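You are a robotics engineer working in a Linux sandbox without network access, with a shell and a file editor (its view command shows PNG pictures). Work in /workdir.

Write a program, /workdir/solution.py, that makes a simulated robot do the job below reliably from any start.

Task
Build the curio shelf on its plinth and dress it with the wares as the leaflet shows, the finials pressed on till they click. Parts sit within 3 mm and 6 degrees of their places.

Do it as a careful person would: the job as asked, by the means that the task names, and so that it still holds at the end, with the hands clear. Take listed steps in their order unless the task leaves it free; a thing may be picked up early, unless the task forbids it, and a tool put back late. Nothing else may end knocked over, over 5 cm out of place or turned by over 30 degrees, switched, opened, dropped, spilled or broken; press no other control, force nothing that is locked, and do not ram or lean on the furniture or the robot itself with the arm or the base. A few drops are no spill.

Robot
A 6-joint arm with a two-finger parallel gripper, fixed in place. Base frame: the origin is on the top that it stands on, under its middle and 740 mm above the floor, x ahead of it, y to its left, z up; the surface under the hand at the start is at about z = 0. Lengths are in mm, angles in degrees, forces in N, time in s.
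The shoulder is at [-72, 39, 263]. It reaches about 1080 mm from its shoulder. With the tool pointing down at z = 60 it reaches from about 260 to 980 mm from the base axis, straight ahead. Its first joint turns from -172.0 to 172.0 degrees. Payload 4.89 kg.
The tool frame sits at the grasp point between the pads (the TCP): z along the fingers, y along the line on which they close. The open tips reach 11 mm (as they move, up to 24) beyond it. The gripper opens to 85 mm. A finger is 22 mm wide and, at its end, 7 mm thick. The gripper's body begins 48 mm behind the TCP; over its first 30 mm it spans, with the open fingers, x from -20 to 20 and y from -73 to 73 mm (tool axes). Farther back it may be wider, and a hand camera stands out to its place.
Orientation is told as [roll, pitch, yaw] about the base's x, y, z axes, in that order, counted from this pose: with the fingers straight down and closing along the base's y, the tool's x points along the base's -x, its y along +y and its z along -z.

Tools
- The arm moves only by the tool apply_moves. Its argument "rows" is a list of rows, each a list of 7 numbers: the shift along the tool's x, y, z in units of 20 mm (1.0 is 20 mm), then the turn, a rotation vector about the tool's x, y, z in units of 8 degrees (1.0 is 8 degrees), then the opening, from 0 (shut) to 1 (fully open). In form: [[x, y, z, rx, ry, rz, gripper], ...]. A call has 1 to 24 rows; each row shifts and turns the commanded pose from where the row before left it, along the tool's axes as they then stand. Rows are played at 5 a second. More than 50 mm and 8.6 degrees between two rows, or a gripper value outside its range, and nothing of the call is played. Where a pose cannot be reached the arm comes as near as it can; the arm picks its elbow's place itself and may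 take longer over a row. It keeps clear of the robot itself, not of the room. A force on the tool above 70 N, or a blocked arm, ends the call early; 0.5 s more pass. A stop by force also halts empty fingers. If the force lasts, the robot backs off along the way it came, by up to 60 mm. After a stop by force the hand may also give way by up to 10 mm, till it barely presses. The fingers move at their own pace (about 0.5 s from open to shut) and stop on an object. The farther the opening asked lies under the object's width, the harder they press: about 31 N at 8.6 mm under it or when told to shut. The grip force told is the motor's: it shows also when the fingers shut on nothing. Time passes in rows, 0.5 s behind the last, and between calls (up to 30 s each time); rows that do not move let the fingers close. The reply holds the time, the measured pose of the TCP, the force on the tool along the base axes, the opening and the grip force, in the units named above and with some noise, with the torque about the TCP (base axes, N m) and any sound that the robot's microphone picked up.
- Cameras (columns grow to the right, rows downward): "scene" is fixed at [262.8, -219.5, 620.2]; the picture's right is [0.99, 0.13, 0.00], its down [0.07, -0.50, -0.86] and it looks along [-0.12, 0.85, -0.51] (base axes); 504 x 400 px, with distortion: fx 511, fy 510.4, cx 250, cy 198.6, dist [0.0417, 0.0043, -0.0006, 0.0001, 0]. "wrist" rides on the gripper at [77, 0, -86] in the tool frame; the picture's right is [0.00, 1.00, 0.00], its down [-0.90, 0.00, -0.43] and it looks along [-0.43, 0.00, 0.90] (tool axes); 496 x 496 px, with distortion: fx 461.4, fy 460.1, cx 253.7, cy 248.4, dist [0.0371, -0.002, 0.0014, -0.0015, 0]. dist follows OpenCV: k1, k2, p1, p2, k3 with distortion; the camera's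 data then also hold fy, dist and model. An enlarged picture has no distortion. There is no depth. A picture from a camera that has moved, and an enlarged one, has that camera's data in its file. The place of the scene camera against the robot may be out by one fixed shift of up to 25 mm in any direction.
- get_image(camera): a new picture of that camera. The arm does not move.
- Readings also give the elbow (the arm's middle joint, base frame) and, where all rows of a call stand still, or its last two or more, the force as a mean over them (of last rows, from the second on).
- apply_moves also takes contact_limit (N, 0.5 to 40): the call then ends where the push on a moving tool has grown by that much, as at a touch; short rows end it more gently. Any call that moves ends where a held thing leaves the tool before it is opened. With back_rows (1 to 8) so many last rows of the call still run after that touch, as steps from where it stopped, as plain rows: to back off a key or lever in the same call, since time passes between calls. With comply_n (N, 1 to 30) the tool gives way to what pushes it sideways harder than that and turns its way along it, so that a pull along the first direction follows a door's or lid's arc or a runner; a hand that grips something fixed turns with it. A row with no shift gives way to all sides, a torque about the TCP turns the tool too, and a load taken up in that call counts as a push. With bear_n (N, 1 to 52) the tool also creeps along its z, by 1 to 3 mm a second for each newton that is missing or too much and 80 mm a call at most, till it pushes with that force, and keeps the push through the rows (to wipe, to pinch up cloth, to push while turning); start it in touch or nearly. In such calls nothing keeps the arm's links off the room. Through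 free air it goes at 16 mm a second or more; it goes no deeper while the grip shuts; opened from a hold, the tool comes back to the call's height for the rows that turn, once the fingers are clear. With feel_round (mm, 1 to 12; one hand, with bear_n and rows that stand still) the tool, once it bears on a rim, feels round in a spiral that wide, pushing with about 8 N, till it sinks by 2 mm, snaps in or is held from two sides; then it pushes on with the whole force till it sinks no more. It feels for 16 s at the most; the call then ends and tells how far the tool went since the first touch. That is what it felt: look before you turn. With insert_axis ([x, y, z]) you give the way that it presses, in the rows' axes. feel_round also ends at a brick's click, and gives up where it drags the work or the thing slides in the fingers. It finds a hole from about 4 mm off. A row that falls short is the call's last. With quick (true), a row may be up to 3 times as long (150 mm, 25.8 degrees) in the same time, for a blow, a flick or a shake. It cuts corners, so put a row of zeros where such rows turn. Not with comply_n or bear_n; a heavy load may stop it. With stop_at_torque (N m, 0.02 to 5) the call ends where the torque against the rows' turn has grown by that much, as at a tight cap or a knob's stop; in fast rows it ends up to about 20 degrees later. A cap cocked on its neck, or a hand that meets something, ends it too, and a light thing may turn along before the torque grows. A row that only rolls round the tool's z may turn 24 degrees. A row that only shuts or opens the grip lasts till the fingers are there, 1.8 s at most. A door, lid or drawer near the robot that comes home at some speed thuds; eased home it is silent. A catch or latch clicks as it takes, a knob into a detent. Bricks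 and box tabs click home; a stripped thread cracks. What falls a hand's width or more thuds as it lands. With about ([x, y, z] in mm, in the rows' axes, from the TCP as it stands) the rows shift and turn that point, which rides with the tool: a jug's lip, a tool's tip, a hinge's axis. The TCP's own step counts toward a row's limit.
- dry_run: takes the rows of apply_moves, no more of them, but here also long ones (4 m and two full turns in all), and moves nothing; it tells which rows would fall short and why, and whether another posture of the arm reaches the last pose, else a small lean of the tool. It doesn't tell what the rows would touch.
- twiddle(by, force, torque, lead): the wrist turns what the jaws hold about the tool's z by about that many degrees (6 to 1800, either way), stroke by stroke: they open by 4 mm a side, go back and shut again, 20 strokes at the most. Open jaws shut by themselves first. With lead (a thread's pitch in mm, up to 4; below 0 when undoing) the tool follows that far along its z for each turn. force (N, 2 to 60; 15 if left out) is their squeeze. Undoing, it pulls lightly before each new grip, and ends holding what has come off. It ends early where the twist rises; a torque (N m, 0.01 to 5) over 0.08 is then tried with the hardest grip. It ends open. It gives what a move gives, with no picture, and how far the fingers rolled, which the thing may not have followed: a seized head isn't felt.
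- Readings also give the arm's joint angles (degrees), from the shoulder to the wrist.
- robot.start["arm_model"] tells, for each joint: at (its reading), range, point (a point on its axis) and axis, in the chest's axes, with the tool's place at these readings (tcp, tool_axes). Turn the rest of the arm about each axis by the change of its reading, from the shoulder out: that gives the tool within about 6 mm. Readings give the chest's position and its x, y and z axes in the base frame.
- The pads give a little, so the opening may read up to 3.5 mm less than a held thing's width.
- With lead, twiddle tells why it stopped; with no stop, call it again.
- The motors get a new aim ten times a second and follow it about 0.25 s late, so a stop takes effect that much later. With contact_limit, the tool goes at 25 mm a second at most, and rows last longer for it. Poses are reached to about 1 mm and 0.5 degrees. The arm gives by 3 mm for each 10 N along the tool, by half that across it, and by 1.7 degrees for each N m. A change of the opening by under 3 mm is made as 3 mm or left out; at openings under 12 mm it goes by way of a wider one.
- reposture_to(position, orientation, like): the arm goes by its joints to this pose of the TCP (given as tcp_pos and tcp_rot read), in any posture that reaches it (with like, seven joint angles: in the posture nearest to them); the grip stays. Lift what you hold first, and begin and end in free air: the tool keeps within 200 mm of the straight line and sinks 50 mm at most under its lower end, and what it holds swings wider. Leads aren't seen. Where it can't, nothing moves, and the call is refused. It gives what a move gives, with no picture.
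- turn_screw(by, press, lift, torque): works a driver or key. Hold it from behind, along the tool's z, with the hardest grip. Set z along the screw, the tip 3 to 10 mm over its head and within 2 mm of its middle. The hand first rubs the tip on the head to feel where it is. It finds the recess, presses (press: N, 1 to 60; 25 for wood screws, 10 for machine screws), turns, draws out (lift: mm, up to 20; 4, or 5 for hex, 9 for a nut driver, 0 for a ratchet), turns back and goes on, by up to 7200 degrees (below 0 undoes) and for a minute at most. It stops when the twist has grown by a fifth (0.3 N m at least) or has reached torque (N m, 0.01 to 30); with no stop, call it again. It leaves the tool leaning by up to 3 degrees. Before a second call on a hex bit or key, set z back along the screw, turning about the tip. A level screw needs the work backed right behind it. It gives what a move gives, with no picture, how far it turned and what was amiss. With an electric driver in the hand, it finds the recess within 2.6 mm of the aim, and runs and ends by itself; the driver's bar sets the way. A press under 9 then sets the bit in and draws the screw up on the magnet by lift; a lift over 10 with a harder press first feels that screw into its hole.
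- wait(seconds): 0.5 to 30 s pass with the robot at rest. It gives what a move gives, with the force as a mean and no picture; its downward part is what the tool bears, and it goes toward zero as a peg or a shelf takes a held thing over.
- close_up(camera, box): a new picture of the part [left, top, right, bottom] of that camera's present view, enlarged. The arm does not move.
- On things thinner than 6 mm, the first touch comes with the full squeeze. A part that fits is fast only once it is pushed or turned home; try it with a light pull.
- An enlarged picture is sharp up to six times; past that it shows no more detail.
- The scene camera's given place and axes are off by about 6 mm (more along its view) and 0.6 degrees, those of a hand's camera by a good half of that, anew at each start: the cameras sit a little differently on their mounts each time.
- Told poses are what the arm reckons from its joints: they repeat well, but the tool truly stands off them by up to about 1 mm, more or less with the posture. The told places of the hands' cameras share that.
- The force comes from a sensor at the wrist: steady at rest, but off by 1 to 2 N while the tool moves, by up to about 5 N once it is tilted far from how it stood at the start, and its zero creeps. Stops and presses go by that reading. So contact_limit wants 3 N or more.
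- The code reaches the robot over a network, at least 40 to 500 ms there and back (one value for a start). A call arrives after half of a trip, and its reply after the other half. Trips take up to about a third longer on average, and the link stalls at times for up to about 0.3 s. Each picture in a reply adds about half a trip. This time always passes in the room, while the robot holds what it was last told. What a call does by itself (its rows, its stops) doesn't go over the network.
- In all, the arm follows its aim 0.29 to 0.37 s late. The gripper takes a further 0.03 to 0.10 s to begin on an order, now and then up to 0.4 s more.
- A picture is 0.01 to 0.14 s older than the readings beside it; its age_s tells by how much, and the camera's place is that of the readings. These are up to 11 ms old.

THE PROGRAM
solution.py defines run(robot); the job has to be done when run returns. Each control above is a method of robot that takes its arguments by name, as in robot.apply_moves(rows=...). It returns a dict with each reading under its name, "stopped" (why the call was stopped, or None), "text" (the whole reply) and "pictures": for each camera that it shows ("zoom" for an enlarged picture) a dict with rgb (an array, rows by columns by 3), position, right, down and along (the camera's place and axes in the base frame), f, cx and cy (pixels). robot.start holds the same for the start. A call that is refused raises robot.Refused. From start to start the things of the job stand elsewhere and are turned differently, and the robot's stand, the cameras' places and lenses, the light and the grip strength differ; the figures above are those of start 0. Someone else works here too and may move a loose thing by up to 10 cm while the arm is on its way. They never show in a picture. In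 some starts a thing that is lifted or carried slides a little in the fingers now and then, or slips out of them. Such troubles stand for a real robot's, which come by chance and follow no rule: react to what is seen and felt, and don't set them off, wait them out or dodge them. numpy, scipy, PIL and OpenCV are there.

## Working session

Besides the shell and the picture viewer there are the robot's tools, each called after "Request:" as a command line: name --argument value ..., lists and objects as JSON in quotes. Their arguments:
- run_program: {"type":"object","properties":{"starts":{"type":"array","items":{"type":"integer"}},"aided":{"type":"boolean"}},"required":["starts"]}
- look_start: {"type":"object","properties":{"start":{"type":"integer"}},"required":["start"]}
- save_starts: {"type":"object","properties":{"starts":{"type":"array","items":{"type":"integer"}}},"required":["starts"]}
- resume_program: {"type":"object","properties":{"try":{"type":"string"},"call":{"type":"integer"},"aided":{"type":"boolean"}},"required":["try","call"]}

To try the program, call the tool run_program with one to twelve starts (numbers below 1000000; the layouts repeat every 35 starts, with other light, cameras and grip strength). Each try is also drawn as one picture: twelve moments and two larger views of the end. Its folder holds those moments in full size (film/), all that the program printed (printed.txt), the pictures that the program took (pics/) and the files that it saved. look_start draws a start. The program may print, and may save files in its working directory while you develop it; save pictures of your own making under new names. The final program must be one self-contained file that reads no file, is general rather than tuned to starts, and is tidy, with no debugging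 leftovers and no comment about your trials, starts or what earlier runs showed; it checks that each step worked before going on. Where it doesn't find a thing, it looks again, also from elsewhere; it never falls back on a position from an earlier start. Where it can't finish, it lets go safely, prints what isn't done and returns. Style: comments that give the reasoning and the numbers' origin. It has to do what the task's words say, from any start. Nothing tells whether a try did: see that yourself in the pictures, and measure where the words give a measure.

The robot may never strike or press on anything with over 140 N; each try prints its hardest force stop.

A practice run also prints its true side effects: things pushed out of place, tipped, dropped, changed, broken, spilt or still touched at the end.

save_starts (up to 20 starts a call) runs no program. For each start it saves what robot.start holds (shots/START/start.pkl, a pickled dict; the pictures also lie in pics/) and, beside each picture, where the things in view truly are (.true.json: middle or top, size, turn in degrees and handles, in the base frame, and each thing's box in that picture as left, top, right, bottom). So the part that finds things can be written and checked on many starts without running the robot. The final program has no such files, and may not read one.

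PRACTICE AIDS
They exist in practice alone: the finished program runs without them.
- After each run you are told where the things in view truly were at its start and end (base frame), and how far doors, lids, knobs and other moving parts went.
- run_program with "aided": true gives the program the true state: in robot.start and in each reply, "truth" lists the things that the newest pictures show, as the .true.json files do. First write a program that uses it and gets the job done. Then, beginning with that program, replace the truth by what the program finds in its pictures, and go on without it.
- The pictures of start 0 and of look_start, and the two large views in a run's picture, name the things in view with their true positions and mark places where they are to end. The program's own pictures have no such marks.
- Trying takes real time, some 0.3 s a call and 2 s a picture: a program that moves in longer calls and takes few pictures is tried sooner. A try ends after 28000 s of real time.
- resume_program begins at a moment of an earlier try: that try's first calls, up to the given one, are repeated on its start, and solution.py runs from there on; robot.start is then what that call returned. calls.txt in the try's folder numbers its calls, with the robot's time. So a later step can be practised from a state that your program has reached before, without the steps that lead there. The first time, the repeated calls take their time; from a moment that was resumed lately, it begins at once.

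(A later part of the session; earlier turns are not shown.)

```bash
cd /workdir/dev; cat b_vision.py
```

```text
# ------------------------------------------------------------------------------------------------
# Pictures
# ------------------------------------------------------------------------------------------------

# The hand camera in the tool frame; its axes are the picture's right, its down and its view.
MOUNT = pose((76.8, 0, -86.1), np.array([[0, 1, 0], [-0.9028, 0, -0.43], [-0.43, 0, 0.9028]]).T)
PICTURE, FOCAL = 496, 461       # its size and focal length in pixels


def ramp(value, zero, one):
    return np.clip((value - zero) / (one - zero), 0, 1)


def finger_reach(gap):
    """How far the tips stand beyond the TCP: they swing on 57 mm links, from 24 to 11 mm."""
    return 24 - 57.15 + np.sqrt(57.15 ** 2 - (gap / 2 - 6) ** 2)


def finger_solids(gap):
    """Pad, its backing and the links of either finger, in the tool frame."""
    tip, y = finger_reach(gap), gap / 2
    one = [block((-11, 11), (y, y + 7.5), (tip - 38, tip)),
           block((-8, 8), (y + 7, y + 14), (tip - 42, tip - 6)),
           np.vstack([block((-20, 20), (y - 1, y + 30), (tip - 38, tip - 55)),
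                      block((-20, 20), (5, 70), (-80,))])]
    return one + [solid * (1, -1, 1) for solid in one]


class View:
    """A hand camera picture without distortion, with the colours of the kit marked in it."""

    def __init__(self, picture, gap, optics):
        self.optics = optics
        f = picture["f"]
        self.K = np.array([[f, 0, picture["cx"]], [0, picture.get("fy", f), picture["cy"]],
                           [0, 0, 1]])
        u, _, vt = np.linalg.svd(np.array([picture[k] for k in ("right", "down", "along")]).T)
        self.told = pose(picture["position"], u @ vt)
        self.tool = self.told @ inverse(MOUNT)
        rgb = np.asarray(picture["rgb"], np.float32)
        self.size = rgb.shape[1::-1]
        self.usable = np.ones(rgb.shape[:2], np.float32)
        if "dist" in picture:
            maps = cv2.initUndistortRectifyMap(self.K, np.asarray(picture["dist"], float), None,
                                               self.K, self.size, cv2.CV_32FC1)
            rgb = cv2.remap(rgb, *maps, cv2.INTER_CUBIC, borderMode=cv2.BORDER_REPLICATE)
            self.usable = cv2.remap(self.usable, *maps, cv2.INTER_NEAREST)
        self.rgb = np.clip(rgb, 0, 255).astype(np.uint8)
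        self.fingers = self.silhouette([carry(self.tool, s) for s in finger_solids(gap)])
        # Until the mount is calibrated the fingers may show up to 5 mm off.
        margin = int(f / 110 * (1.5 if optics.calibrated else 5))
        self.usable *= 1 - cv2.dilate(self.fingers, np.ones((2 * margin + 1,) * 2, np.uint8))
        self._cache = {}

    @property
    def camera(self):
        return self.told @ self.optics.mount_error

    def project(self, points, camera=None):
        """Pixels and depths of points in the base frame."""
        local = carry(inverse(self.camera if camera is None else camera), points)
        depth = np.maximum(local[:, 2], 1.0)
        return (local[:, :2] / depth[:, None]) * np.diag(self.K)[:2] + self.K[:2, 2], depth

    def silhouette(self, solids):
        mask = np.zeros(self.size[::-1], np.uint8)
        for solid in solids:
            pixels, depth = self.project(solid)
            if (depth > 5).sum() > 2:
                outline = cv2.convexHull(np.round(pixels[depth > 5] * 8).astype(np.int32))
                cv2.fillConvexPoly(mask, outline, 1, shift=3)
        return mask

    def apart_from(self, things):
        """1 for the pixels that show none of these (shape, pose) pairs, else 0."""
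        covered = self.silhouette([carry(T, s) for shape, T in things for s in shape.solids])
        return 1 - cv2.dilate(covered, np.ones((5, 5), np.uint8))

    @staticmethod
    def sample(image, pixels):
        p = np.asarray(pixels, np.float32).reshape(len(pixels), -1, 2)
        values = cv2.remap(image, p[..., 0], p[..., 1], cv2.INTER_LINEAR)
        return values.reshape(pixels.shape[:-1] + image.shape[2:])

    def level(self, image, z, corner, cell, cells):
        """The image as it lies on the level plane at z, on a grid of cells from a corner."""
        plane = np.array([[cell, 0, corner[0]], [0, cell, corner[1]], [0, 0, z], [0, 0, 1]])
        H = self.K @ (inverse(self.camera) @ plane)[:3]
        ahead = np.add.outer(H[2, 1] * np.arange(cells), H[2, 0] * np.arange(cells)) + H[2, 2] > 0
        flags = cv2.INTER_LINEAR | cv2.WARP_INVERSE_MAP
        return cv2.warpPerspective(image, H, (cells, cells), flags=flags) * ahead

    def chroma(self):
        """log(R/G), log(G/B) and log G. The 8 counts added keep grain in the dark from showing."""
        logs = np.log(cv2.GaussianBlur(self.rgb.astype(np.float32), (0, 0), 0.9) + 8)
        return logs[..., 0] - logs[..., 1], logs[..., 1] - logs[..., 2], logs[..., 1]

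    def shading(self):
        """The picture on a square-root scale, where edges in light and in shade count alike."""
        return cv2.GaussianBlur(np.sqrt(self.rgb.astype(np.float32) + 4), (0, 0), 0.7)

    def mask(self, colour):
        """How well each pixel matches a colour, from 0 to 1."""
        if not self._cache:
            red, yellow, light = self.chroma()
            # The table takes out the colour cast: it stands (0.14, 0.27) off grey, at hue 62.
            red, yellow = red - self.optics.table[0] + 0.14, yellow - self.optics.table[1] + 0.27
            hue, strength = np.degrees(np.arctan2(yellow, red)), np.hypot(red, yellow)
            redder = red - 0.14 - 0.35 * (yellow - 0.27)
            table = (ramp(np.abs(redder), 0.10, 0.05) * ramp(yellow, 0.08, 0.15)
                     * ramp(yellow, 0.62, 0.5))
            sure = table > 0.9
            bright = light - (np.median(light[sure]) if sure.sum() > 3000 else np.log(160))
            masks = dict(
                table=table * ramp(bright, -1.2, -0.9),
                wood=ramp(redder, 0.05, 0.12) * ramp(hue, 2, 9) * ramp(hue, 60, 52),
                red=ramp(np.abs(hue), 18, 11) * ramp(strength, 0.1, 0.25),
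                blue=ramp(np.abs(hue + 115), 50, 35) * ramp(strength, 0.08, 0.16),
                celadon=ramp(np.abs((hue - 150 + 180) % 360 - 180), 55, 40)
                * ramp(strength, 0.07, 0.14),
                white=ramp(strength, 0.15, 0.09) * ramp(bright, -0.9, -0.6),
                brass=ramp(np.abs(hue - 76), 18, 12) * ramp(strength, 0.48, 0.62),
                dark=ramp(bright, -0.55, -0.75) * ramp(strength, 0.22, 0.15))
            # Printed paper is white with marks all over it; walls are white too, but plain.
            marks = ramp(cv2.blur(light, (9, 9)) - light, 0.05, 0.12) * self.usable
            masks["print"] = (ramp(cv2.GaussianBlur(marks, (0, 0), 14), 0.03, 0.07) * (1 - table)
                              * ramp(cv2.GaussianBlur(masks["white"], (0, 0), 14), 0.25, 0.4))
            self._cache = {k: (m * 255).astype(np.uint8) for k, m in masks.items()}
        return self._cache[colour].astype(np.float32) / 255 * self.usable


class Optics:
    """What is learnt about the hand camera in a run: its mount's error and the table's colour."""

    def __init__(self):
        self.mount_error = np.eye(4)
        self.calibrated = False
        self.table = (0.14, 0.29)

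    def learn_table(self, views, spot):
        """The table's is the commonest colour within 250 mm of a spot in the middle of the work."""
        patch = spot + block(*[np.arange(-250, 251, 6)] * 2, (0,))
        samples = []
        for view in views:
            pixels = view.project(patch)[0]
            colours = view.sample(np.dstack(view.chroma()[:2]), pixels)
            samples.append(colours[view.sample(view.usable, pixels) > 0.99])
        samples = np.vstack(samples)
        self.table = np.median(samples, axis=0)
        for _ in range(5):
            nearest = np.argsort(np.linalg.norm(samples - self.table, axis=1))[:len(samples) // 2]
            self.table = np.median(samples[nearest], axis=0)


# ------------------------------------------------------------------------------------------------
# Fitting shapes to pictures
# ------------------------------------------------------------------------------------------------

# support: the share of the visible edges that the pictures show where the model has them;
# fill: the share of the body that has its colour; seen: the length of visible edge, in mm.
Fit = namedtuple("Fit", "pose support fill seen")

EDGE_CONTRAST = 0.22    # least step of the shading per pixel; grain and wood figure stay under it


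def visible_edges(view, shape, T, others):
    """Indices of the shape's edge points that show in the view, and which are on its outline."""
    eye = carry(inverse(T), view.camera[:3, 3])
    to_eye = unit(eye - shape.point)
    facing1, facing2 = (to_eye * shape.face1).sum(1), (to_eye * shape.face2).sum(1)
    outline = (facing1 > 0) != (facing2 > 0)
    inner = (shape.kind != SMOOTH) & (np.minimum(facing1, facing2) > 0.04)
    index = np.flatnonzero(outline | inner)
    if len(index):
        index = index[view.sample(view.usable, view.project(carry(T, shape.point[index]))[0]) > 0.99]
    if len(index):
        index = index[~shape.hides(shape.point[index], eye, -0.2)]
    for other, U in others:
        if len(index):
            eye = carry(inverse(U), view.camera[:3, 3])
            points = carry(inverse(U) @ T, shape.point[index])
            # Started 1.5 mm towards the eye, a ray doesn't count what the part merely touches.
            index = index[~other.hides(points + 1.5 * unit(eye - points), eye, 0.2)]
    return index, outline[index]


class EdgeSearch:
    """The steps of shading found across each of a shape's visible edges in one view."""

    def __init__(self, view, shape, T, others, reach):
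        self.view = view
        index, outline = visible_edges(view, shape, T, others)
        self.points = shape.point[index]
        if not len(index):
            return
        self.pixels, depth = view.project(carry(T, self.points))
        step = view.project(carry(T, self.points + shape.step[index]))[0] - self.pixels
        inward = view.project(carry(T, self.points + shape.inward[index]))[0] - self.pixels
        self.scale = view.K[0, 0] / depth                                   # pixels per mm
        self.length = np.linalg.norm(step, axis=1) / self.scale
        along = unit(step)
        self.normals = along[:, ::-1] * (1, -1)
        self.normals *= np.where((self.normals * inward).sum(1) > 0, -1, 1)[:, None]

        half = int(np.clip(reach * np.median(self.scale), 3, 60)) + 3
        self.offsets = np.arange(-half, half + 1.0)
        lines = self.pixels[:, None] + self.offsets[:, None] * self.normals[:, None]
        shading = view.shading()
        profile = sum(view.sample(shading, lines + k * along[:, None]) for k in (-1.5, 0, 1.5)) / 3
        change = np.linalg.norm(np.gradient(profile, axis=1), axis=2)
        # The part's side of an edge can't be table, nor can the other side of a crease. Glaze
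        # mirrors the table at a grazing angle, so the test is made 2 mm in.
        table, inset = view.mask("table"), np.maximum(2 * self.scale, 2)[:, None] * self.normals
        change_ok = 1 - view.sample(table, lines - inset[:, None])
        crease = ~outline & (shape.kind[index] == CREASE)
        change_ok[crease] *= 1 - view.sample(table, lines + inset[:, None] / 2)[crease]
        before, after = np.roll(change, 1, axis=1), np.roll(change, -1, axis=1)
        peak = (change >= before) & (change > after) & (change > EDGE_CONTRAST) & (change_ok > 0.3)
        peak &= view.sample(view.usable, lines) > 0.99
        peak[:, :2] = peak[:, -2:] = False
        self.strength = peak * np.sqrt(np.minimum(change, 2.0)) * change_ok
        self.places = self.offsets + 0.5 * (before - after) / np.minimum(
            before - 2 * change + after, -1e-6) * peak

    def misses(self, T, camera=None):
        """How many pixels each step lies from the model's edge at pose T."""
        moved = self.view.project(carry(T, self.points), camera)[0] - self.pixels
        return self.places - (moved * self.normals).sum(1)[:, None]

    def best(self, T, spread):
        """For each edge point the likeliest step within about spread mm: its place and weight."""
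        width = np.maximum(spread * self.scale, 0.8)[:, None]
        likely = self.strength / (1 + (self.misses(T) / width) ** 2) ** 2
        rows, pick = np.arange(len(likely)), likely.argmax(1)
        weight = likely[rows, pick] * self.length / np.maximum(width[:, 0], 1) ** 2
        return self.places[rows, pick], weight

    def residuals(self, T, places, camera=None):
        moved = self.view.project(carry(T, self.points), camera)[0] - self.pixels
        return (moved * self.normals).sum(1) - places

    def supported(self, T):
        """The length of edge with a step within 0.6 mm (1.3 pixels at least) of it."""
        close = np.abs(self.misses(T)) < np.maximum(0.6 * self.scale, 1.3)[:, None]
        return self.length[(close & (self.strength > 0)).any(1)].sum()


def linearised(function, count):
    """The value and the derivatives, at zero, of a function of count numbers."""
    now = function(np.zeros(count))
    return now, np.column_stack([(function(0.01 * e) - now) / 0.01 for e in np.eye(count)])


def newton_step(residuals, count):
    now, jacobian = linearised(residuals, count)
    return -np.linalg.lstsq(jacobian, now, rcond=None)[0]


def coarse_fit(searches, start, whiten, reach):
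    """The pose that lays the most edge on steps of shading, from a grid round start.

    A plain descent would settle on whatever edges lie nearest, such as those of a slot behind.
    """
    rates = [linearised(lambda change: s.residuals(nudged(start, change), 0), 6)[1] for s in searches]
    in_mm = np.vstack([r / s.scale[:, None] for r, s in zip(rates, searches)])
    # The grid runs along the three changes that the freedom allows and the pictures show most.
    shown, ways = eigh(in_mm.T @ in_mm / len(in_mm), whiten.T @ whiten)
    shown, ways = np.sqrt(np.maximum(shown[3:], 1e-9)), ways[:, 3:]
    spacing = max(0.5, reach / 13, 0.7 / max(np.median(s.scale) for s in searches))
    counts = (np.minimum(2.5 * shown, 0.8 * reach) / spacing).astype(int)
    grid = np.array(list(itertools.product(*(range(-n, n + 1) for n in counts)))) * spacing / shown
    score = -1.5 * (grid ** 2).sum(1)
    for s, rate in zip(searches, rates):
        every = slice(None, None, len(rate) // 150 + 1)
        width = np.maximum(1.2 * spacing * s.scale[every], 1.2)[:, None, None]
        near = np.exp(-0.5 * ((s.places[every, None] - s.offsets[:, None]) / width) ** 2)
        evidence = (near * np.minimum(s.strength[every, None], 0.8)).max(2)
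        evidence *= s.length[every, None] * every.step
        columns = np.clip((grid @ (rate[every] @ ways).T - s.offsets[0]).round(), 0, len(s.offsets) - 1)
        score += evidence[np.arange(len(evidence)), columns.astype(int)].sum(1)
    return nudged(start, ways @ grid[score.argmax()]), spacing


def search_edges(views, shape, T, others, reach):
    searches = [EdgeSearch(view, shape, T, others, reach) for view in views]
    return [s for s in searches if len(s.points)]


def colour_fill(views, shape, T, others=()):
    """The share of the shape's body, as far as it is in sight, that has its colour."""
    right = total = 0.0
    points = carry(T, shape.core)
    for view in views:
        pixels = view.project(points)[0]
        seen = view.sample(view.usable, pixels)
        for other, U in others:
            seen *= ~other.hides(carry(inverse(U), points), carry(inverse(U), view.camera[:3, 3]), 0)
        right += view.sample(view.mask(shape.colour), pixels) @ seen
        total += seen.sum()
    return right / max(total, 1)


def fit(views, shape, start, freedom, others=(), reach=4.0):
    """Fits the shape's edges to the views, from a pose that is up to reach mm off.

    freedom tells how far the pose may stray from start along and about its own axes, as six
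    standard deviations or as a 6 x 6 matrix that whitens the change. others are (shape, pose)
    pairs that may hide it.
    """
    whiten = np.diag(1 / np.asarray(freedom, float)) if np.ndim(freedom) == 1 else freedom
    searches = search_edges(views, shape, start, others, 1.2 * reach)
    if not searches:
        return Fit(start, 0.0, 0.0, 0.0)
    T, spacing = coarse_fit(searches, start, whiten, reach)
    for spreads in ([2 * spacing, 1.3 * spacing], [0.5, 0.3, 0.2]):
        searches = search_edges(views, shape, T, others, 1.5 * spreads[0] + 0.5)
        if not searches:
            return Fit(start, 0.0, 0.0, 0.0)
        for spread in np.repeat(spreads, 2):
            picks = [s.best(T, spread) for s in searches]

            def residuals(change):
                U = nudged(T, change)
                # Neighbouring points err together, so 10 mm of edge count as one measurement.
                edges = [s.residuals(U, places) * np.sqrt(weight / 10)
                         for s, (places, weight) in zip(searches, picks)]
                return np.concatenate(edges + [whiten @ difference(start, U)])
            T = nudged(T, newton_step(residuals, 6))
    seen = sum(s.length.sum() for s in searches)
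    support = sum(s.supported(T) for s in searches) / max(seen, 1)
    dbgfit(views,shape,start,whiten,others,reach,T)
    return Fit(T, support, colour_fill(views, shape, T, others), seen)


def on_level(T, height=0.5, lean=0.15, slide=50, spin=30):
    """The freedom of a thing that rests on a level top: it may only slide and turn about z."""
    freedom = np.array([slide, slide, height, lean, lean, spin])
    return np.diag(1 / freedom) @ np.kron(np.eye(2), T[:3, :3])


def in_fingers(shape, grip, slide):
    """The freedom of a held part: it can slide and turn in the pads' plane, and hardly otherwise."""
    R, p = grip[:3, :3], grip[:3, 3]
    to_tool = np.block([[R, np.radians(np.cross(p, R.T).T)], [np.zeros((3, 3)), R]])
    # A bellied part can also roll sideways between the pads, and the teapot twist about its axis.
    roll = slide if shape in (VASE, TEAPOT, LID) else 0.8
    twist = np.diag([1, 1, 1, 1, 1, 0.15 if shape is TEAPOT else 1])
    return np.diag(1 / np.array([slide, 0.8, slide, roll, 1.3 * slide, 0.8])) @ to_tool @ twist


def track(view, shape, T, freedom, others, rivals=()):
    """Fits a shape that should be at pose T; freedom(slide) tells how it may have moved.

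    Some changes hardly show, such as the distance of a cup seen from above. So a large one is
    believed only if it fits clearly better than a small one. rivals are poses still farther off.
    """
    best = fit([view], shape, T, freedom(1), others, 2.5)
    for starts, enough in (([T], 0.88), (rivals, 0.78)):
        if len(starts) and best.support < enough:
            far = max((fit([view], shape, U, freedom(6), others, 10) for U in starts),
                      key=lambda found: found.support * min(found.seen, best.seen / 2))
            best = far if far.support > best.support + 0.1 else best
    return best


def calibrate(optics, views, shape, T, others):
    """Finds the error of the camera's mount, and the pose of a shape that all the views show."""
    poses = [fit([view], shape, T, on_level(T, 3, 0.3), others, 7.0).pose for view in views]
    searches = [(s, s.best(U, 0.3)) for view, U in zip(views, poses)
                for s in search_edges([view], shape, U, others, 1.0)]
    start = flat(T)
    for spread in (None, None, None, 1.0, 0.6, 0.4, 0.3):
        if spread:
            searches = [(s, s.best(T, spread)) for s, _ in searches]

        def residuals(change):
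            U, error = nudged(T, change[:6]), nudged(optics.mount_error, change[6:])
            edges = [s.residuals(U, places, s.view.told @ error) * np.sqrt(weight / 10)
                     for s, (places, weight) in searches]
            # The mount is said to be off by some 3.5 mm and 0.35 degrees.
            mount = difference(np.eye(4), error) / (3, 3, 3, 0.3, 0.3, 0.3)
            return np.concatenate(edges + [mount, on_level(start, 0.3, 0.05) @ difference(start, U)])
        change = newton_step(residuals, 12)
        T, optics.mount_error = nudged(T, change[:6]), nudged(optics.mount_error, change[6:])
    optics.calibrated = True
    return T


def inside(outline, point):
    """How far a point lies within an outline, seen from above."""
    return cv2.pointPolygonTest(outline.astype(np.float32), np.asarray(point)[:2].tolist(), True)


def candidates(views, shape, rest, centre, radius, yaws, others):
    """Yields likely poses within radius of centre, for a shape that rests as in the pose rest.

    Three level slices of the shape are slid over maps of where the views have its colour at
    those heights; its colour in a band round a slice counts against a place.
    """
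    cell = 2.0 if shape.radius < 200 else 5.0
    corners = carry(rest, shape.corners)
    reach = int((np.hypot(*corners[:, :2].T).max() + 10) / cell) + 1
    cells = 2 * (int(radius / cell) + reach) + 1
    corner = np.asarray(centre[:2]) - cell * (cells // 2)
    grid = np.mgrid[-reach:reach + 1, -reach:reach + 1][::-1].reshape(2, -1).T * cell
    low, high = corners[:, 2].min(), min(corners[:, 2].max(), 90 + rest[2, 3])
    masks = [np.array([v.mask(shape.colour), v.mask("table"), v.usable]) * v.apart_from(others)
             for v in views]
    layers = []
    for z in low + (high - low) * np.array([0.2, 0.5, 0.8]):
        own, table, seen = sum(np.array([v.level(m, z, corner, cell, cells) for m in three])
                               for v, three in zip(views, masks))
        # Table seen through a place rules it out; another colour may only stand before it.
        occupied = own / (own + 3 * table + 0.4 * np.maximum(seen - own - table, 0) + 0.02)
        points = carry(inverse(rest), np.column_stack([grid, np.full(len(grid), z)]))
        body = (shape.depth(points) > 0).reshape(2 * reach + 1, -1)
        if body.any():
            away = distance_transform_edt(~body) * cell
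            band = (away > cell) & (away < 5 + 2 * cell)
            layers.append((occupied.astype(np.float32), body, band))
    body_area, band_area = (sum(layer[k].sum() for layer in layers) for k in (1, 2))
    best, best_yaw = -1.0, 0.0
    for yaw in yaws:
        spin = cv2.getRotationMatrix2D((reach, reach), -float(yaw), 1)
        score = 0
        for occupied, body, band in layers:
            kernel = (body / body_area - 0.7 * band / band_area).astype(np.float32)
            score += cv2.matchTemplate(occupied, cv2.warpAffine(kernel, spin, kernel.shape),
                                       cv2.TM_CCORR)
        best_yaw, best = np.where(score > best, yaw, best_yaw), np.maximum(score, best)
    while best.max() > 0.25:
        row, column = np.unravel_index(best.argmax(), best.shape)
        x, y = corner + cell * (np.array([column, row]) + reach)
        yield shift(x, y, 0) @ turn(Z, best_yaw[row, column]) @ rest
        cv2.circle(best, (int(column), int(row)), int(max(12, 0.4 * shape.radius) / cell), -1, -1)
```

```bash
cd /workdir/dev; cat c_arm.py; cat wrap.py
```

```text
# ------------------------------------------------------------------------------------------------
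# The arm: reach, clearance, routes and moves
# ------------------------------------------------------------------------------------------------

# Link sizes as robot.start["arm_model"] gives them.
WAIST = np.array([60.0, 0, 263])        # on the first joint's axis, at the shoulder's height
UPPER_ARM, FOREARM, WRIST_LINK, SIDE_STEP, HAND = 425, 392, 100, 134, 242
FULL_STRETCH = 811                      # shoulder to the forearm's end with the elbow bent by 14
POST = np.array([-82, -142, 598])       # the top of a post on the robot's stand
STAND = Shape("dark", [block((-180, 180), (-200, 200), (0, 125))])     # with the 20 mm it keeps off
FULL_GAP = 85
NO_LOAD = np.zeros((0, 3))


def hand_pose(position, yaw, lean=0.0):
    """Fingers down, the camera facing along yaw. A lean below 0 tips the fingers that way too."""
    return pose(position) @ turn(Z, yaw) @ turn(Y, lean) @ pose(axes=np.diag([-1.0, 1, -1]))


def raised(T, height):
    return shift(0, 0, height) @ T


def arm_axes(waist, pitch):
    """Unit vectors: outward, to the arm's left, and along the short wrist link."""
    out = np.array([np.cos(waist), np.sin(waist), 0])
    return out, np.array([-out[1], out[0], 0]), out * np.cos(pitch) - Z * np.sin(pitch)


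def posture(T):
    """Waist angle, wrist's reach, TCP height, and the wrist's pitch, swing and roll (radians).

    Blending these gives moves that swing round the robot and never wind the last joint past its end.
    """
    x, z = T[:3, 0], T[:3, 2]
    wrist = T[:3, 3] - HAND * z - WAIST
    waist = np.arctan2(wrist[1], wrist[0]) - np.arcsin(min(1, SIDE_STEP / np.hypot(*wrist[:2])))
    out, left, _ = arm_axes(waist, 0)
    link = unit(cross(z, left))
    return np.array([waist, wrist @ out, T[2, 3], np.arctan2(-link[2], link @ out),
                     np.arccos(z @ left), np.arctan2(cross(x, link) @ z, -link @ x)])


def from_posture(u):
    """The pose for a posture, drawn in as far as the arm's length demands."""
    waist, reach, height, pitch, swing, roll = u
    out, left, link = arm_axes(waist, pitch)
    z = left * np.cos(swing) + cross(left, link) * np.sin(swing)
    x = -link * np.cos(roll) - cross(z, link) * np.sin(roll)
    rise = height - HAND * z[2] - WRIST_LINK * link[2] - WAIST[2]
    reach = min(reach, np.sqrt(max(FULL_STRETCH ** 2 - rise ** 2, 0)) + WRIST_LINK * link @ out)
    position = WAIST + reach * out + SIDE_STEP * left + HAND * z
    return pose((*position[:2], height), np.column_stack([x, cross(z, x), z]))


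def arm_at(T):
    """Rows of centre and radius that cover the arm up to the gripper, and the pose's slack.

    The slack tells how far, in mm or degrees, T lies within the nearest of the arm's limits.
    """
    waist, reach, _, pitch, swing, roll = posture(T)
    out, left, link = arm_axes(waist, pitch)
    wrist = T[:3, 3] - HAND * T[:3, 2]
    end = wrist - WRIST_LINK * link - SIDE_STEP * left
    stretch = np.linalg.norm(end - WAIST)
    slack = min(stretch - 165, FULL_STRETCH + 1 - stretch, (end - WAIST) @ out - 60,
                168 - abs(np.degrees(roll)), 72 - abs(np.degrees(swing) - 90))
    if slack < 0:
        return None, slack
    lift = np.arctan2(end[2] - WAIST[2], (end - WAIST) @ out) + np.arccos(
        (stretch ** 2 + UPPER_ARM ** 2 - FOREARM ** 2) / (2 * stretch * UPPER_ARM))
    elbow = WAIST + UPPER_ARM * (out * np.cos(lift) + Z * np.sin(lift))
    upper_arm = np.linspace(WAIST, elbow, 8) + 138 * left
    forearm = np.linspace(elbow, end, 12) + 7 * left
    # The arm refuses to bring its forearm nearer to the post, or its hand nearer to the post or
    # to its own links, than dry runs tell here.
    post = np.linspace(POST * (1, 1, 0), POST, 16)
    hand = carry(T, [(0, 0, 0), (0, 0, -HAND), (0, 0, -120), (80, 0, -100)])
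    slack = min(slack, cdist(forearm, post).min() - 102, cdist(hand, post).min() - 105,
                cdist(hand, upper_arm).min() - 150, cdist(hand, forearm).min() - 85)
    corner = end + SIDE_STEP * left
    links = [(upper_arm[3:], 65), (forearm, 52),
             (np.linspace(end - 20 * left, corner, 5), 50),
             (np.linspace(corner - 25 * link, wrist, 4), 50),
             (np.linspace(wrist - 25 * T[:3, 2], wrist + 110 * T[:3, 2], 5), 47)]
    return np.vstack([np.column_stack([centres, np.full(len(centres), radius)])
                      for centres, radius in links]), slack


@functools.cache
def hand_skin(gap):
    """Points all over the gripper, in the tool frame; closest together on the fingertips."""
    rest = [block((-20, 20), (-38, 38), (-48, -80)), turned((38, -76), (38, -140)),
            block((60, 102), (-17, 17), (-77, -128)),       # the camera,
            block((30, 70), (-17, 17), (-100, -135)),       # its bracket
            block((-57, -35), (-17, 17), (-82, -135))]      # and the gripper's plug
    solids = finger_solids(gap) + rest
    return np.vstack([surface_points(s, 4 if s[:, 2].max() > 0 else 9) for s in solids])


def box_distances(points, shape, T):
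    """Points in the frame of a shape at pose T, and how far at least they are from it."""
    local = T[:3, :3].T @ (points.T - T[:3, 3:])
    return local.T, np.maximum(shape.low[:, None] - local, local - shape.high[:, None]).max(0)


def clearance(points, things, least=40.0):
    """The least distance of points (or spheres, with a radius added) to (shape, pose) pairs."""
    radii = points[:, 3] if points.shape[1] > 3 else np.zeros(len(points))
    for shape, T in things:
        local, distances = box_distances(points[:, :3], shape, T)
        near = distances < radii + least
        if near.any():
            least = min(least, (-shape.depth(local[near]) - radii[near]).min())
    return least


def hand_clearance(poses, gap, things, load=NO_LOAD):
    """The least room, up to 25 mm, for arm, hand and a load's points; -inf if out of reach."""
    spheres, slacks = zip(*map(arm_at, poses))
    if min(slacks) < 0:
        return -np.inf
    # The arm's outline is known less well than the hand's, so it keeps 8 mm more.
    least = clearance(np.vstack(spheres) + (0, 0, 0, 8), things, 25.0)
    skin, poses = np.vstack([hand_skin(round(gap)), load]), np.array(poses)
    # Only what comes near a ball round the skin needs the test point by point.
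    for piece in (skin[skin[:, 2] > -45], skin[skin[:, 2] <= -45]):
        middle = (piece.min(0) + piece.max(0)) / 2
        radius, middles = cdist([middle], piece).max(), (poses @ (*middle, 1))[:, :3]
        for thing in things:
            near = poses[box_distances(middles, *thing)[1] < radius + least]
            if len(near):
                least = clearance(np.vstack([carry(T, piece) for T in near]), [thing], least)
    return least


def line(A, B, step, turn_step=7.0):
    """Poses from A (left out) straight to B, at most step mm and turn_step degrees apart."""
    change = difference(A, B)
    count = int(max(np.linalg.norm(change[:3]) / step, np.linalg.norm(change[3:]) / turn_step)) + 1
    return [nudged(A, change * (i + 1) / count) for i in range(count)]


def sweep(A, B, step):
    """Like line, but blending the postures."""
    a, b = posture(A), posture(B)
    count = 1
    while True:
        poses = [from_posture(u) for u in np.linspace(a, b, count + 1)]
        changes = np.array([difference(P, Q) for P, Q in zip(poses, poses[1:])])
        excess = max(np.linalg.norm(changes[:, :3], axis=1).max() / step,
                     np.linalg.norm(changes[:, 3:], axis=1).max() / 8.2)
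        if excess <= 1:
            return poses[1:]
        count = int(count * excess) + 1


def ways_up(T):
    """Ways to rise from T, for each mm of height: plumb, along the fingers, outward and inward."""
    out = unit((T[:3, 3] - WAIST) * (1, 1, 0))
    return Z, -T[:3, 2] / max(-T[2, 2], 0.5), Z + 0.6 * out, Z - 0.6 * out


def routes(start, goal, room, room_aloft):
    """Yields the upper corners of clear ways up from start, across and down to goal, plainest first.

    room tells the least room along a list of poses. Each way is as low as leaves 18 mm across.
    """
    ends = start, goal

    @functools.cache
    def top(end, *rise):
        return from_posture(posture(shift(*rise) @ ends[end]))

    @functools.cache
    def leads_up(end, *rise):
        return room(line(ends[end], top(end, *rise), 12)) > min(room([ends[end]]), 7) - 1

    @functools.cache
    def leads_across(a, b):
        return room_aloft(sweep(top(*a), top(*b), 14)) > 18

    for choice in sorted(itertools.product(range(4), repeat=2), key=sum):
        for height in min(start[2, 3], goal[2, 3]) + np.arange(0, 450, 25):
            a, b = ((end, *max(0, height - T[2, 3]) * ways_up(T)[choice[end]])
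                    for end, T in enumerate(ends))
            if leads_across(a, a) and leads_across(b, b):
                if not (leads_up(*a) and leads_up(*b)):
                    break
                if leads_across(a, b):
                    yield top(*a), top(*b)
                    break


class Arm:
    """Moves the hand and takes pictures. aim is the commanded pose, tool the measured one."""

    def __init__(self, robot):
        self.robot, self.optics = robot, Optics()
        self.opening, self.offset, self.clicks = FULL_GAP, np.zeros(3), 0
        self.note(robot.start)
        # The TCP readings and the hand camera's told place differ by a small fixed shift.
        self.offset = self.look().tool[:3, 3] - self.tool[:3, 3]
        self.note(robot.start)
        self.aim = self.tool

    def note(self, reply):
        roll, pitch, yaw = reply["tcp_rot"]
        self.tool = (pose(reply["tcp_pos"] + self.offset) @ turn(Z, yaw) @ turn(Y, pitch)
                     @ turn(X, roll) @ hand_pose((0, 0, 0), 0))
        self.gap, self.text = reply["finger_gap"], reply["text"]
        self.force = np.array(reply.get("mean force", reply["ft_force"]))
        self.moment = np.array(reply["moment"])
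        self.clicks += "snap" in str(reply.get("heard"))

    def rows(self, poses):
        changes = [difference(A, B) for A, B in zip([self.aim] + poses, poses)]
        return [[*map(float, c / (20, 20, 20, 8, 8, 8)), float(self.opening / FULL_GAP)]
                for c in changes]

    def reaches(self, poses):
        """Whether the arm can go straight from one of these poses to the next, by a dry run."""
        try:
            return "fall short" not in self.robot.dry_run(rows=self.rows(poses))["text"]
        except self.robot.Refused:      # too long to be tried at once; the move itself will tell
            return True

    def play(self, poses, **options):
        """Goes through the poses, a row each. Returns why it stopped short, or None."""
        for first in range(0, len(poses), 24):
            chunk = poses[first:first + 24]
            reply = self.robot.apply_moves(rows=self.rows(chunk), **options)
            self.note(reply)
            stop = reply["stopped"] or ("out of reach" if "out of reach" in self.text else None)
            self.aim = self.tool if stop else chunk[-1]
            if stop:
                return stop
        # Rows are relative, so small errors in the aim would add up. In free air the hand rests
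        # within 0.7 mm of the true aim: move the reckoning halfway there.
        if np.linalg.norm(self.force) < 3:
            self.aim = nudged(self.aim, 0.5 * difference(self.aim, self.tool))
        return None

    def set_fingers(self, opening):
        self.opening = float(np.clip(opening, 0, FULL_GAP))
        return self.play([self.aim] * 3)

    def look(self, shape=None, T=None):
        """A hand camera picture; enlarged round a shape at pose T, if that is small in it."""
        reply = None
        if shape is not None:
            local = carry(inverse(self.tool @ MOUNT) @ T, shape.corners)
            pixels = local[:, :2] / np.maximum(local[:, 2:], 20) * FOCAL + PICTURE / 2
            low, high = np.clip([pixels.min(0), pixels.max(0)], 0, PICTURE)
            # Keep 15 mm of the surroundings in the picture; past 4 times there is no more to gain.
            half = max((high - low).max() / 2 + 15 * FOCAL / max(local[:, 2].mean(), 20), PICTURE / 8)
            if half < 0.42 * PICTURE:
                x, y = np.clip((low + high) / 2, half, PICTURE - half)
                box = [int(v) for v in (x - half, y - half, x + half, y + half)]
                reply = self.robot.close_up(camera="wrist", box=box)["pictures"]["zoom"]
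        if reply is None:
            reply = self.robot.get_image(camera="wrist")["pictures"]["wrist"]
        return View(reply, self.gap, self.optics)


def look_pose(point, yaw, distance, lean=0.0):
    """The hand's pose that has point in the middle of the picture, at that distance."""
    T = hand_pose((0, 0, 0), yaw, lean)
    return pose(point - carry(T @ MOUNT, distance * Z)) @ T




# ---- DEV WRAPPER ----
import pickle, time, traceback
np.set_printoptions(precision=2,suppress=True,linewidth=200)
class Logged:
    def __init__(s,robot): s.robot=robot; s.start=robot.start; s.Refused=robot.Refused; s.log=[('start',{},s.strip(robot.start))]
    @staticmethod
    def strip(r):
        r=dict(r); r['pictures']={k:{a:b for a,b in p.items() if a!='rgb'} for k,p in r.get('pictures',{}).items()}; return r
    def __getattr__(s,name):
        def call(**kw):
            r=getattr(s.robot,name)(**kw); s.log.append((name,kw,s.strip(r))); return r
        return call
_run=run
def run(robot):
    global LOG
    LOG=Logged(robot); t0=time.time()
    try: _run(LOG)
    except BaseException: print(' | '.join(l.strip() for l in traceback.format_exc().split('\n')[3:] if '~~' not in l and '^^' not in l)[-330:])
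    finally:
        dbgsnap(JOB); pickle.dump(SNAPS,open('snaps.pkl','wb'))
        pickle.dump(LOG.log,open('log.pkl','wb')); pickle.dump(FITS,open('fits.pkl','wb')); open('trace.txt','w').write('\n'.join(TRACE))
        print('calls',len(LOG.log),'real %.0f cpu %.0f'%(time.time()-t0,time.process_time()))
TRACE=[]
def dbg(*a):
    TRACE.append('[%d] '%(len(LOG.log)-1)+' '.join('%.2f'%x if isinstance(x,float) else str(x) for x in a))
FITS=[]
def dbgname(shape):
    return next((k for k,v in globals().items() if v is shape),None) or (shape.solids,shape.rims)
def dbgfit(views,shape,start,whiten,others,reach,T):
    if len(views)<3: FITS.append(dict(call=len(LOG.log)-1,calls=[v.call for v in views],shape=dbgname(shape),start=start,whiten=whiten,others=[(dbgname(s),U) for s,U in others],reach=reach,T=T,mount=views[0].optics.mount_error,table=views[0].optics.table))
_init=View.__init__
def _view_init(s,*a): _init(s,*a); s.call=len(LOG.log)-1
View.__init__=_view_init
def snapshot(job):
    a=job.arm
    return dict(call=len(LOG.log)-1,mount=a.optics.mount_error,table=a.optics.table,aim=a.aim,tool=a.tool,gap=a.gap,opening=a.opening,offset=a.offset,
        parts=[{k:v for k,v in vars(p).items() if k not in('shape','place')} for p in job.parts+[job.plinth,job.rack,job.leaflet]],
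        held=job.parts.index(job.held) if job.held else None,grip=job.grip,outline=job.outline,bearing=job.bearing,
        fixed=[(s.colour,s.solids,T) for s,T in job.fixed],clutter=[(np.packbits(c.away==0),c.high[2]) for c,T in job.clutter])
def restore(job,S):
    a=job.arm; a.optics.mount_error,a.optics.table,a.optics.calibrated=S['mount'],S['table'],True
    a.aim,a.tool,a.gap,a.opening,a.offset=S['aim'],S['tool'],S['gap'],S['opening'],S['offset']
    for p,d in zip(job.parts+[job.plinth,job.rack,job.leaflet],S['parts']): vars(p).update({k:v for k,v in d.items() if k!='place'})
    job.held=None if S['held'] is None else job.parts[S['held']]; job.grip=S['grip']; job.outline=S['outline']; job.bearing=S['bearing']
    job.fixed=[(STAND,np.eye(4))]+list(walls(job.outline))
    job.clutter=[(Clutter(np.unpackbits(b).reshape(520,520)>0,h),np.eye(4)) for b,h in S['clutter']]
SNAPS=[]
def dbgsnap(job): SNAPS.append(snapshot(job))
_jinit=Job.__init__
def _job_init(s,arm):
    global JOB
    arm.robot.start['pictures'].setdefault('scene',dict(position=[0,0,900.],along=[1,0,-1.]))
    _jinit(s,arm); JOB=s
    if RESUME:
        import base64,zlib
        S=pickle.loads(zlib.decompress(base64.b64decode(RESUME))); s.survey=lambda: restore(s,S)
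Job.__init__=_job_init
RESUME=None
```

```bash
cd /workdir/dev; cat d_world.py
```

```text
# ------------------------------------------------------------------------------------------------
# The kit, and finding it on the table
# ------------------------------------------------------------------------------------------------

class Trouble(Exception):
    """A step can't go on as planned."""


class Part:
    """A part of the kit: where it is (None while unknown), and its place in the plinth's frame."""

    def __init__(self, name, shape, x=0, z=0):
        self.name, self.shape, self.place = name, shape, shift(x, 0, z)
        self.pose = self.last_seen = None
        self.stand = None       # an upright's place in the rack
        self.done = False

    def lose(self):
        self.last_seen, self.pose, self.done = carry(self.pose, self.shape.middle), None, False


def leaflet_steps():
    """The parts in the leaflet's order; x runs to the right as one faces the name plate."""
    return [Part("left medium upright", MEDIUM, -120, 22),
            Part("middle medium upright", MEDIUM, 0, 22),
            Part("tallest upright", TALLEST, 120, 22),
            Part("red cup", RED_CUP, -60, 22 - RECESS_DEPTH),
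            Part("vase", VASE, 62, 22 - RECESS_DEPTH),
            Part("long board", LONG_BOARD, -48, 82),
            Part("tall upright", TALL, -92, 92),
            Part("white cup", WHITE_CUP, -44, 92 - RECESS_DEPTH),
            Part("lower short upright", SHORT, 24, 92),
            Part("short board", SHORT_BOARD, 73, 132),
            Part("upper short upright", SHORT, 52, 142),
            Part("blue cup", BLUE_CUP, 88, 142 - RECESS_DEPTH),
            Part("top board", TOP_BOARD, -20, 182),
            Part("left finial", FINIAL, -20 - PIN_X, 192),
            Part("right finial", FINIAL, -20 + PIN_X, 192),
            Part("teapot", TEAPOT, -20, 192 - RECESS_DEPTH),
            Part("lid", LID, -20, 192 - RECESS_DEPTH + LID_SEAT)]


GOOD_MERIT = 0.38
SHEET = Shape("dark", [block((-1300, 1300), (-1300, 1300), (-100, 0))])
SAG = 12        # about as far as a part may slide down between the pads at once


def merit(found):
    """One number for a fit. True ones reach 0.6 to 0.95; look-alikes mostly stay under 0.45."""
    return found.support * min(1, found.fill / 0.75) * min(1, found.seen / 40)


def both_ways(shape, T):
    """T, and T turned end for end: a rough outline says little about which way round a thing lies."""
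    middle = pose(carry(T, shape.middle))
    return [T] if is_spun(shape, T) else [T, middle @ turn(Z, 180) @ inverse(middle) @ T]


def rival_poses(shape, T):
    """Poses that a distant picture can't tell from T."""
    if shape is TEAPOT:
        return [T @ turn(Z, yaw) for yaw in range(0, 360, 24)]
    return both_ways(shape, T)


class Clutter:
    """Whatever else stands about, as a map of cells that are taken up to one height."""

    CELL, CORNER, CELLS = 5, np.array([-1300, -1300]), 520

    def __init__(self, taken, height):
        self.away = distance_transform_edt(~taken) * self.CELL if taken.any() else taken + 1e3
        self.low, self.high = np.r_[self.CORNER, 0], np.r_[-self.CORNER, height]

    def depth(self, points):
        cells = ((points[:, :2] - self.CORNER) / self.CELL).round().astype(int)
        column, row = np.clip(cells, 0, self.CELLS - 1).T
        return -np.maximum(self.away[row, column], points[:, 2] - self.high[2])

    @classmethod
    def level(cls, views, images, z):
        return sum(view.level(image, z, cls.CORNER, cls.CELL, cls.CELLS)
                   for view, image in zip(views, images))

    @classmethod
    def table_outline(cls, views):
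        """The corners of the rectangle round the table top."""
        table = cls.level(views, [v.mask("table") for v in views], 0) > 0.6
        table = cv2.morphologyEx(table.astype(np.uint8), cv2.MORPH_OPEN, np.ones((7, 7)))
        outline = max(cv2.findContours(table, cv2.RETR_EXTERNAL, cv2.CHAIN_APPROX_SIMPLE)[0],
                      key=cv2.contourArea)
        return cv2.boxPoints(cv2.minAreaRect(outline)) * cls.CELL + cls.CORNER

    @classmethod
    def mapped(cls, views, known, outline):
        """Maps of unknown things. A cell is free from the height at which table shows through it."""
        unknown = [v.usable * v.apart_from(known) for v in views]
        table = [v.mask("table") * u for v, u in zip(views, unknown)]
        on_table = cv2.fillConvexPoly(np.zeros((cls.CELLS,) * 2, np.uint8),
                                      ((outline - cls.CORNER) / cls.CELL).astype(np.int32), 1)
        taken = (cls.level(views, unknown, 0) > 0.9) & (cv2.erode(on_table, np.ones((7, 7))) > 0)
        maps = []
        for z, height in ((0, 35), (30, 70), (65, 110)):
            taken &= cls.level(views, table, z) < 0.4
            taken = cv2.morphologyEx(taken.astype(np.uint8), cv2.MORPH_OPEN, np.ones((3, 3))) > 0
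            maps.append((cls(taken, height), np.eye(4)))
        return maps


def walls(outline):
    """What the arm keeps out of, round the table.

    The robot stands at a free corner, and walls run along the edges far from it. Furniture may
    stand beyond the other two; next to the robot, whose own links need the room, there is none.
    """
    wall = Shape("white", [block((10, 300), (-1500, 1500), (0, 1500))])
    furniture = Shape("dark", [block((150, 600), (450 * way, 1500 * way), (0, 1500)) for way in (1, -1)])
    for a, b in zip(outline, np.roll(outline, -1, axis=0)):
        out = unit((a + b) / 2 - outline.mean(0))
        yield wall if a @ out > 550 else furniture, turn(Z, heading(out)) @ shift(a @ out, 0, 0)


class Bench:
    """What is known of the table, and the moves and looks that keep it up to date."""

    def __init__(self, arm):
        self.arm, self.parts = arm, leaflet_steps()
        self.plinth = Part("plinth", PLINTH)
        self.rack = Part("rack", RACK)
        self.leaflet = Part("leaflet", LEAFLET)
        self.fixed, self.clutter, self.outline = [(STAND, np.eye(4))], [], None
        self.held = self.grip = None        # the part in the hand, and its pose in the tool frame
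        # The scene camera is aimed at the work.
        scene = arm.robot.start["pictures"]["scene"]
        eye, along = np.array(scene["position"]), np.array(scene["along"])
        self.bearing = heading(eye - along * eye[2] / along[2] - WAIST)

    def point(self, radius, z=0, turned=0):
        """A point so far from the robot towards the work, or at a bearing turned from that."""
        return carry(shift(*WAIST[:2], z) @ turn(Z, self.bearing + turned), radius * X)

    def things(self, *without):
        if self.held:
            self.held.pose = self.arm.tool @ self.grip
        everything = [self.plinth, self.rack, self.leaflet] + self.parts
        return [(p.shape, p.pose) for p in everything if p.pose is not None and p not in without]

    def obstacles(self, *without):
        return self.things(self.held, *without) + self.fixed + self.clutter

    def loose(self):
        """The parts that lie on the table."""
        return [p for p in self.parts if p.pose is not None and p is not self.held
                and carry(p.pose, p.shape.corners)[:, 2].min() < 4]

    # ---- Getting about

    def hand(self):
        """The gap between the fingers, and points all over what they hold."""
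        if self.held:
            return self.arm.gap, carry(self.grip, self.held.shape.skin)
        return self.arm.opening, NO_LOAD

    def room(self, poses):
        """The least room for the hand as it is now, with its load, at these poses."""
        gap, load = self.hand()
        return hand_clearance(poses, gap, self.obstacles(), load)

    def sight(self, part, T, tool):
        """The share of the part at pose T that other things leave in sight of the hand's camera."""
        points, eye = carry(T, part.shape.core[:40]), (tool @ MOUNT)[:3, 3]
        hidden = [shape.hides(carry(inverse(U), points), carry(inverse(U), eye), 0)
                  for shape, U in self.things(part)]
        return 1 - np.any(hidden, axis=0).mean()

    def clear_routes(self, start, goal, gap, load, obstacles):
        # Any loose part may have been moved since it was seen, so cross above the tallest of them.
        tallest = max((p.shape.high[2] for p in self.loose() if p.shape not in UPRIGHTS), default=10)
        aloft = obstacles + [(SHEET, shift(0, 0, tallest - 8))]

        def room_aloft(poses):
            """A load may sag in the fingers on the way."""
            sagged = [raised(T, -SAG) for T in poses[::2]] if len(load) else []
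            return hand_clearance(poses + sagged, gap, aloft, load)
        return routes(start, goal, lambda poses: hand_clearance(poses, gap, obstacles, load), room_aloft)

    def has_way(self, T, gap, load, obstacles):
        """Whether a clear way leads from pose T to the free air high over the work."""
        above = hand_pose(self.point(550, 430), self.bearing)
        return any(self.clear_routes(T, above, gap, load, obstacles))

    def way_to(self, goal, then=()):
        """A clear path to goal, from where the arm can go on to the poses then; or None."""
        start, step = self.arm.aim, 30 if self.held else 45
        for A, B in self.clear_routes(start, goal, *self.hand(), self.obstacles()):
            across = sweep(A, B, step)
            if self.arm.reaches([A, *across[::-(len(across) // 8 + 1)][::-1], goal, *then]):
                # The arm lags by a third of a second: a still row stops it cutting a corner.
                legs = line(start, A, step), across, line(B, goal, step)
                return [T for leg in legs for T in leg + leg[-1:]]
            dbg('dry run fails')
        return None

    def follow(self, path, **options):
        """Plays a path and returns why it stopped short, or None. A lost load is a Trouble."""
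        gap = self.arm.gap
        stop = self.arm.play(path, **options)
        if stop: dbg('stop',stop[:90],self.arm.tool[:3,3],self.arm.force,self.arm.gap)
        if self.held and (self.arm.gap < gap - 4 or stop and "left" in stop):
            dbg('DROP',self.held.name,stop,self.arm.gap,(self.arm.tool@self.grip)[:3,3])
            part, self.held = self.held, None
            part.pose = self.arm.tool @ self.grip
            part.lose()
            raise Trouble(f"the {part.name} slipped out of the fingers")
        return stop

    def move(self, goal, step, **options):
        """Goes straight to goal, in rows of step mm, and settles there."""
        return self.follow(line(self.arm.aim, goal, step) + [goal], **options)

    def travel(self, goal, then=()):
        path = self.way_to(goal, then)
        if path is None:
            raise Trouble("there is no clear way for the arm")
        if self.follow(path):
            raise Trouble("the arm was stopped on its way")

    def face(self, point, distance, yaws=(0, 35, -35, 70, -70, 110, -110, 150, -150)):
        """Aims the camera at point, from the first of these directions (0 is outward) that is free."""
        outward = heading(point - WAIST)
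        for further, lean, yaw in itertools.product((0, 80), (0, -15, 15, -30, 30), yaws):
            T = look_pose(point, outward + yaw, distance + further, lean)
            if self.room([T]) > 20:
                path = self.way_to(T)
                if path and not self.follow(path):
                    return True
        return False

    # ---- Finding things

    def sweep_views(self, offsets, rings):
        """Pictures from high up, at these bearings from the work's, on (radius, lean) rings."""
        views = []
        for radius, lean in rings:
            # Right of -92 degrees the stand's post is in the forearm's way.
            bearings = np.unique(np.maximum(self.bearing + np.array(offsets), -92))
            if heading(self.arm.aim[:3, 3] - WAIST) > bearings.mean():
                bearings = bearings[::-1]
            for bearing in bearings:
                T = hand_pose(self.point(radius, 430, bearing - self.bearing), bearing, lean)
                path = self.way_to(T) if self.room([T]) > 20 else None
                if path and not self.follow(path):
                    views.append(self.arm.look())
        return views

    def first_sweep(self):
        return self.sweep_views((-50, -25, 0, 25, 50), ((500, 0), (430, 22)))

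    def second_sweep(self):
        return self.sweep_views((-62, -37, -12, 12, 37, 62), ((680, 8), (480, 12)))

    def search(self, views, shape, rest, centre, radius, others, count=4):
        """Fits of a shape that rests on the table within radius of centre, the best first."""
        yaws = [0] if is_spun(shape, rest) else np.arange(0, 360, np.clip(500 / shape.radius, 3, 30))
        # The leaflet hides all behind it, so only its foot marks its place clearly.
        probe = LEAFLET_FOOT if shape is LEAFLET else shape
        likely = (T for T in candidates(views, probe, rest, centre, radius, yaws, others)
                  if inside(self.outline, T[:3, 3]) > 0.2 * probe.radius - 5)
        fits = [fit(views, shape, U, on_level(U, 0.3, 0.1), others, 5 + shape.radius / 20)
                for T in itertools.islice(likely, count) for U in both_ways(probe, T)]
        fits.sort(key=merit, reverse=True)
        middles = [carry(f.pose, shape.middle) for f in fits]
        return [f for i, f in enumerate(fits)
                if all(np.linalg.norm(middles[i] - m) > 12 for m in middles[:i])]

    def inspect(self, part, T):
        """Takes a close picture of what seems to be the part at pose T, and fits it there."""
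        if not self.face(carry(T, part.shape.middle), 220 + 0.5 * part.shape.radius):
            return Fit(T, 0.0, 0.0, 0.0)
        view = self.arm.look(part.shape, T)
        return max((fit([view], part.shape, U, on_level(U), self.things(part), 6)
                    for U in rival_poses(part.shape, T)), key=merit)

    def find(self, part, views, centre=None, radius=750, ways=None):
        """Looks for the part in the views, lying in so many ways. A close picture has to agree."""
        centre = self.point(600) if centre is None else centre
        fits = [f for rest in rests(part.shape)[:ways]
                for f in self.search(views, part.shape, rest, centre, radius, self.things(part))]
        for found in sorted(fits, key=merit, reverse=True)[:3]:
            if merit(found) > 0.35:
                close = self.inspect(part, found.pose)
                dbg('find',part.name,found.pose[:2,3].round(),merit(found),'close',close.pose[:3,3],heading(close.pose[:3,0]),*close[1:])
                if merit(close) > GOOD_MERIT:
                    part.pose = close.pose
                    return True
        return False

    def find_again(self, part):
        """Looks for a lost part round where it was last seen, from two sides, then all over."""
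        if part.last_seen is not None:
            centre, views = part.last_seen * (1, 1, 0), []
            for yaws in ((0, 35, -35, 70, -70), (110, -110, 150, -150, 70, -70)):
                if self.face(centre, 430, yaws):
                    views.append(self.arm.look())
                    if self.find(part, views, centre, 220):
                        return
        views = []
        for sweep_table in (self.first_sweep, self.second_sweep):
            views += sweep_table()
            if self.find(part, views):
                return
        raise Trouble(f"the {part.name} is not to be seen")

    def find_kit(self, views):
        """Finds what hasn't been found yet, the large things first: they then mask the pictures."""
        for thing, shape in ((self.plinth, PLINTH), (self.leaflet, LEAFLET), (self.rack, FULL_RACK)):
            if thing.pose is None:
                fits = self.search(views, shape, np.eye(4), self.point(600), 750, self.things(), 6)
                dbg('find',shape.colour,[round(float(merit(f)),2) for f in fits[:3]])
                if not fits or merit(fits[0]) < 0.42:
                    return False
                thing.pose = fits[0].pose
        if not self.arm.optics.calibrated:
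            self.fill_rack()
            self.study_plinth()
            for thing, shape in ((self.leaflet, LEAFLET), (self.rack, FULL_RACK)):
                T = flat(thing.pose)
                thing.pose = fit(views, shape, T, on_level(T, 0.1, 0.03), (), 8).pose
            self.fill_rack()
        for part in sorted(self.parts, key=lambda p: -p.shape.radius):
            if part.pose is None:
                self.find(part, views, ways=1)
        return all(p.pose is not None for p in self.parts)

    def fill_rack(self):
        uprights = [p for p in self.parts if p.shape in UPRIGHTS]
        for shape, T in zip(RACK_ORDER, RACK_PLACES):
            part = next(p for p in uprights if p.shape is shape)
            part.pose = part.stand = self.rack.pose @ T
            uprights.remove(part)

    def survey(self):
        """The first look round: the table and its walls, the kit, and what else stands there."""
        arm = self.arm
        # An arm that starts beyond the post has to swing clear of it before it draws in.
        start = posture(arm.aim)
        if start[0] < np.radians(-105):
            arm.play(sweep(arm.aim, from_posture(np.r_[np.radians(-100), start[1:]]), 45))
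        views = self.first_sweep()
        arm.optics.learn_table(views, self.point(450))
        self.outline = Clutter.table_outline(views)
        self.fixed += walls(self.outline)
        dbg('table',self.outline.round().tolist(),[T[:2,3].round().tolist() for s,T in self.fixed[1:]])
        if not self.find_kit(views):
            views += self.second_sweep()
            self.find_kit(views)
        if not arm.optics.calibrated:
            raise Trouble("the plinth, the rack or the leaflet is not to be seen")
        self.clutter = Clutter.mapped(views, self.things(), self.outline)

    def study_plinth(self):
        """Looks at the plinth from all sides, to calibrate the camera and find the name plate."""
        T = self.plinth.pose
        along = heading(T[:3, 0]) - heading(T[:3, 3] - WAIST)
        yaws = sorted((along + k * 90 + 180) % 360 - 180 for k in range(4))
        views = [self.arm.look() for yaw, distance in zip(yaws, (300, 230, 300, 230))
                 if self.face(carry(T, 22 * Z), distance, (yaw, yaw + 20, yaw - 20))]
        T = calibrate(self.arm.optics, views, PLINTH, T, self.things(self.plinth))

        def plate(U):
            """How much less red the pictures are where the plate would be: it is brass."""
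            points = carry(U, NAME_PLATE)
            shown = [1 - v.sample(v.mask("wood"), v.project(points)[0]).mean() for v in views
                     if carry(inverse(U), v.camera[:3, 3])[1] < -90]
            return np.mean(shown) if shown else 0.5
        dbg('mount',difference(np.eye(4),self.arm.optics.mount_error),'plate',plate(T),plate(T@turn(Z,180)),len(views),'offset',self.arm.offset)
        T = max(T, T @ turn(Z, 180), key=plate)
        self.plinth.pose = fit(views, PLINTH, T, on_level(T), self.things(self.plinth), 2).pose

    def free_spots(self, part):
        """Bare places in easy reach where the part could be put down: roomy ones near it first."""
        scored, obstacles = [], self.obstacles(part)
        for turned, radius in itertools.product(range(-60, 61, 4), range(380, 760, 30)):
            spot = self.point(radius, 0, max(turned, -80 - self.bearing))
            edge = inside(self.outline, spot)
            # Past 120 mm round the part even a leaning hand has no use for more room.
            room = min(edge, 80 + clearance(np.array([[*spot[:2], 5, 80 + part.shape.radius]]), obstacles))
            if room > 25 and edge > part.shape.radius + 40:
                scored.append((0.05 * np.linalg.norm(spot - part.pose[:3, 3]) - room, spot))
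        spots = []
        for _, spot in sorted(scored, key=lambda pair: pair[0]):
            if all(np.linalg.norm(spot - other) > 80 for other in spots):
                spots.append(spot)
        return spots[:5]
```

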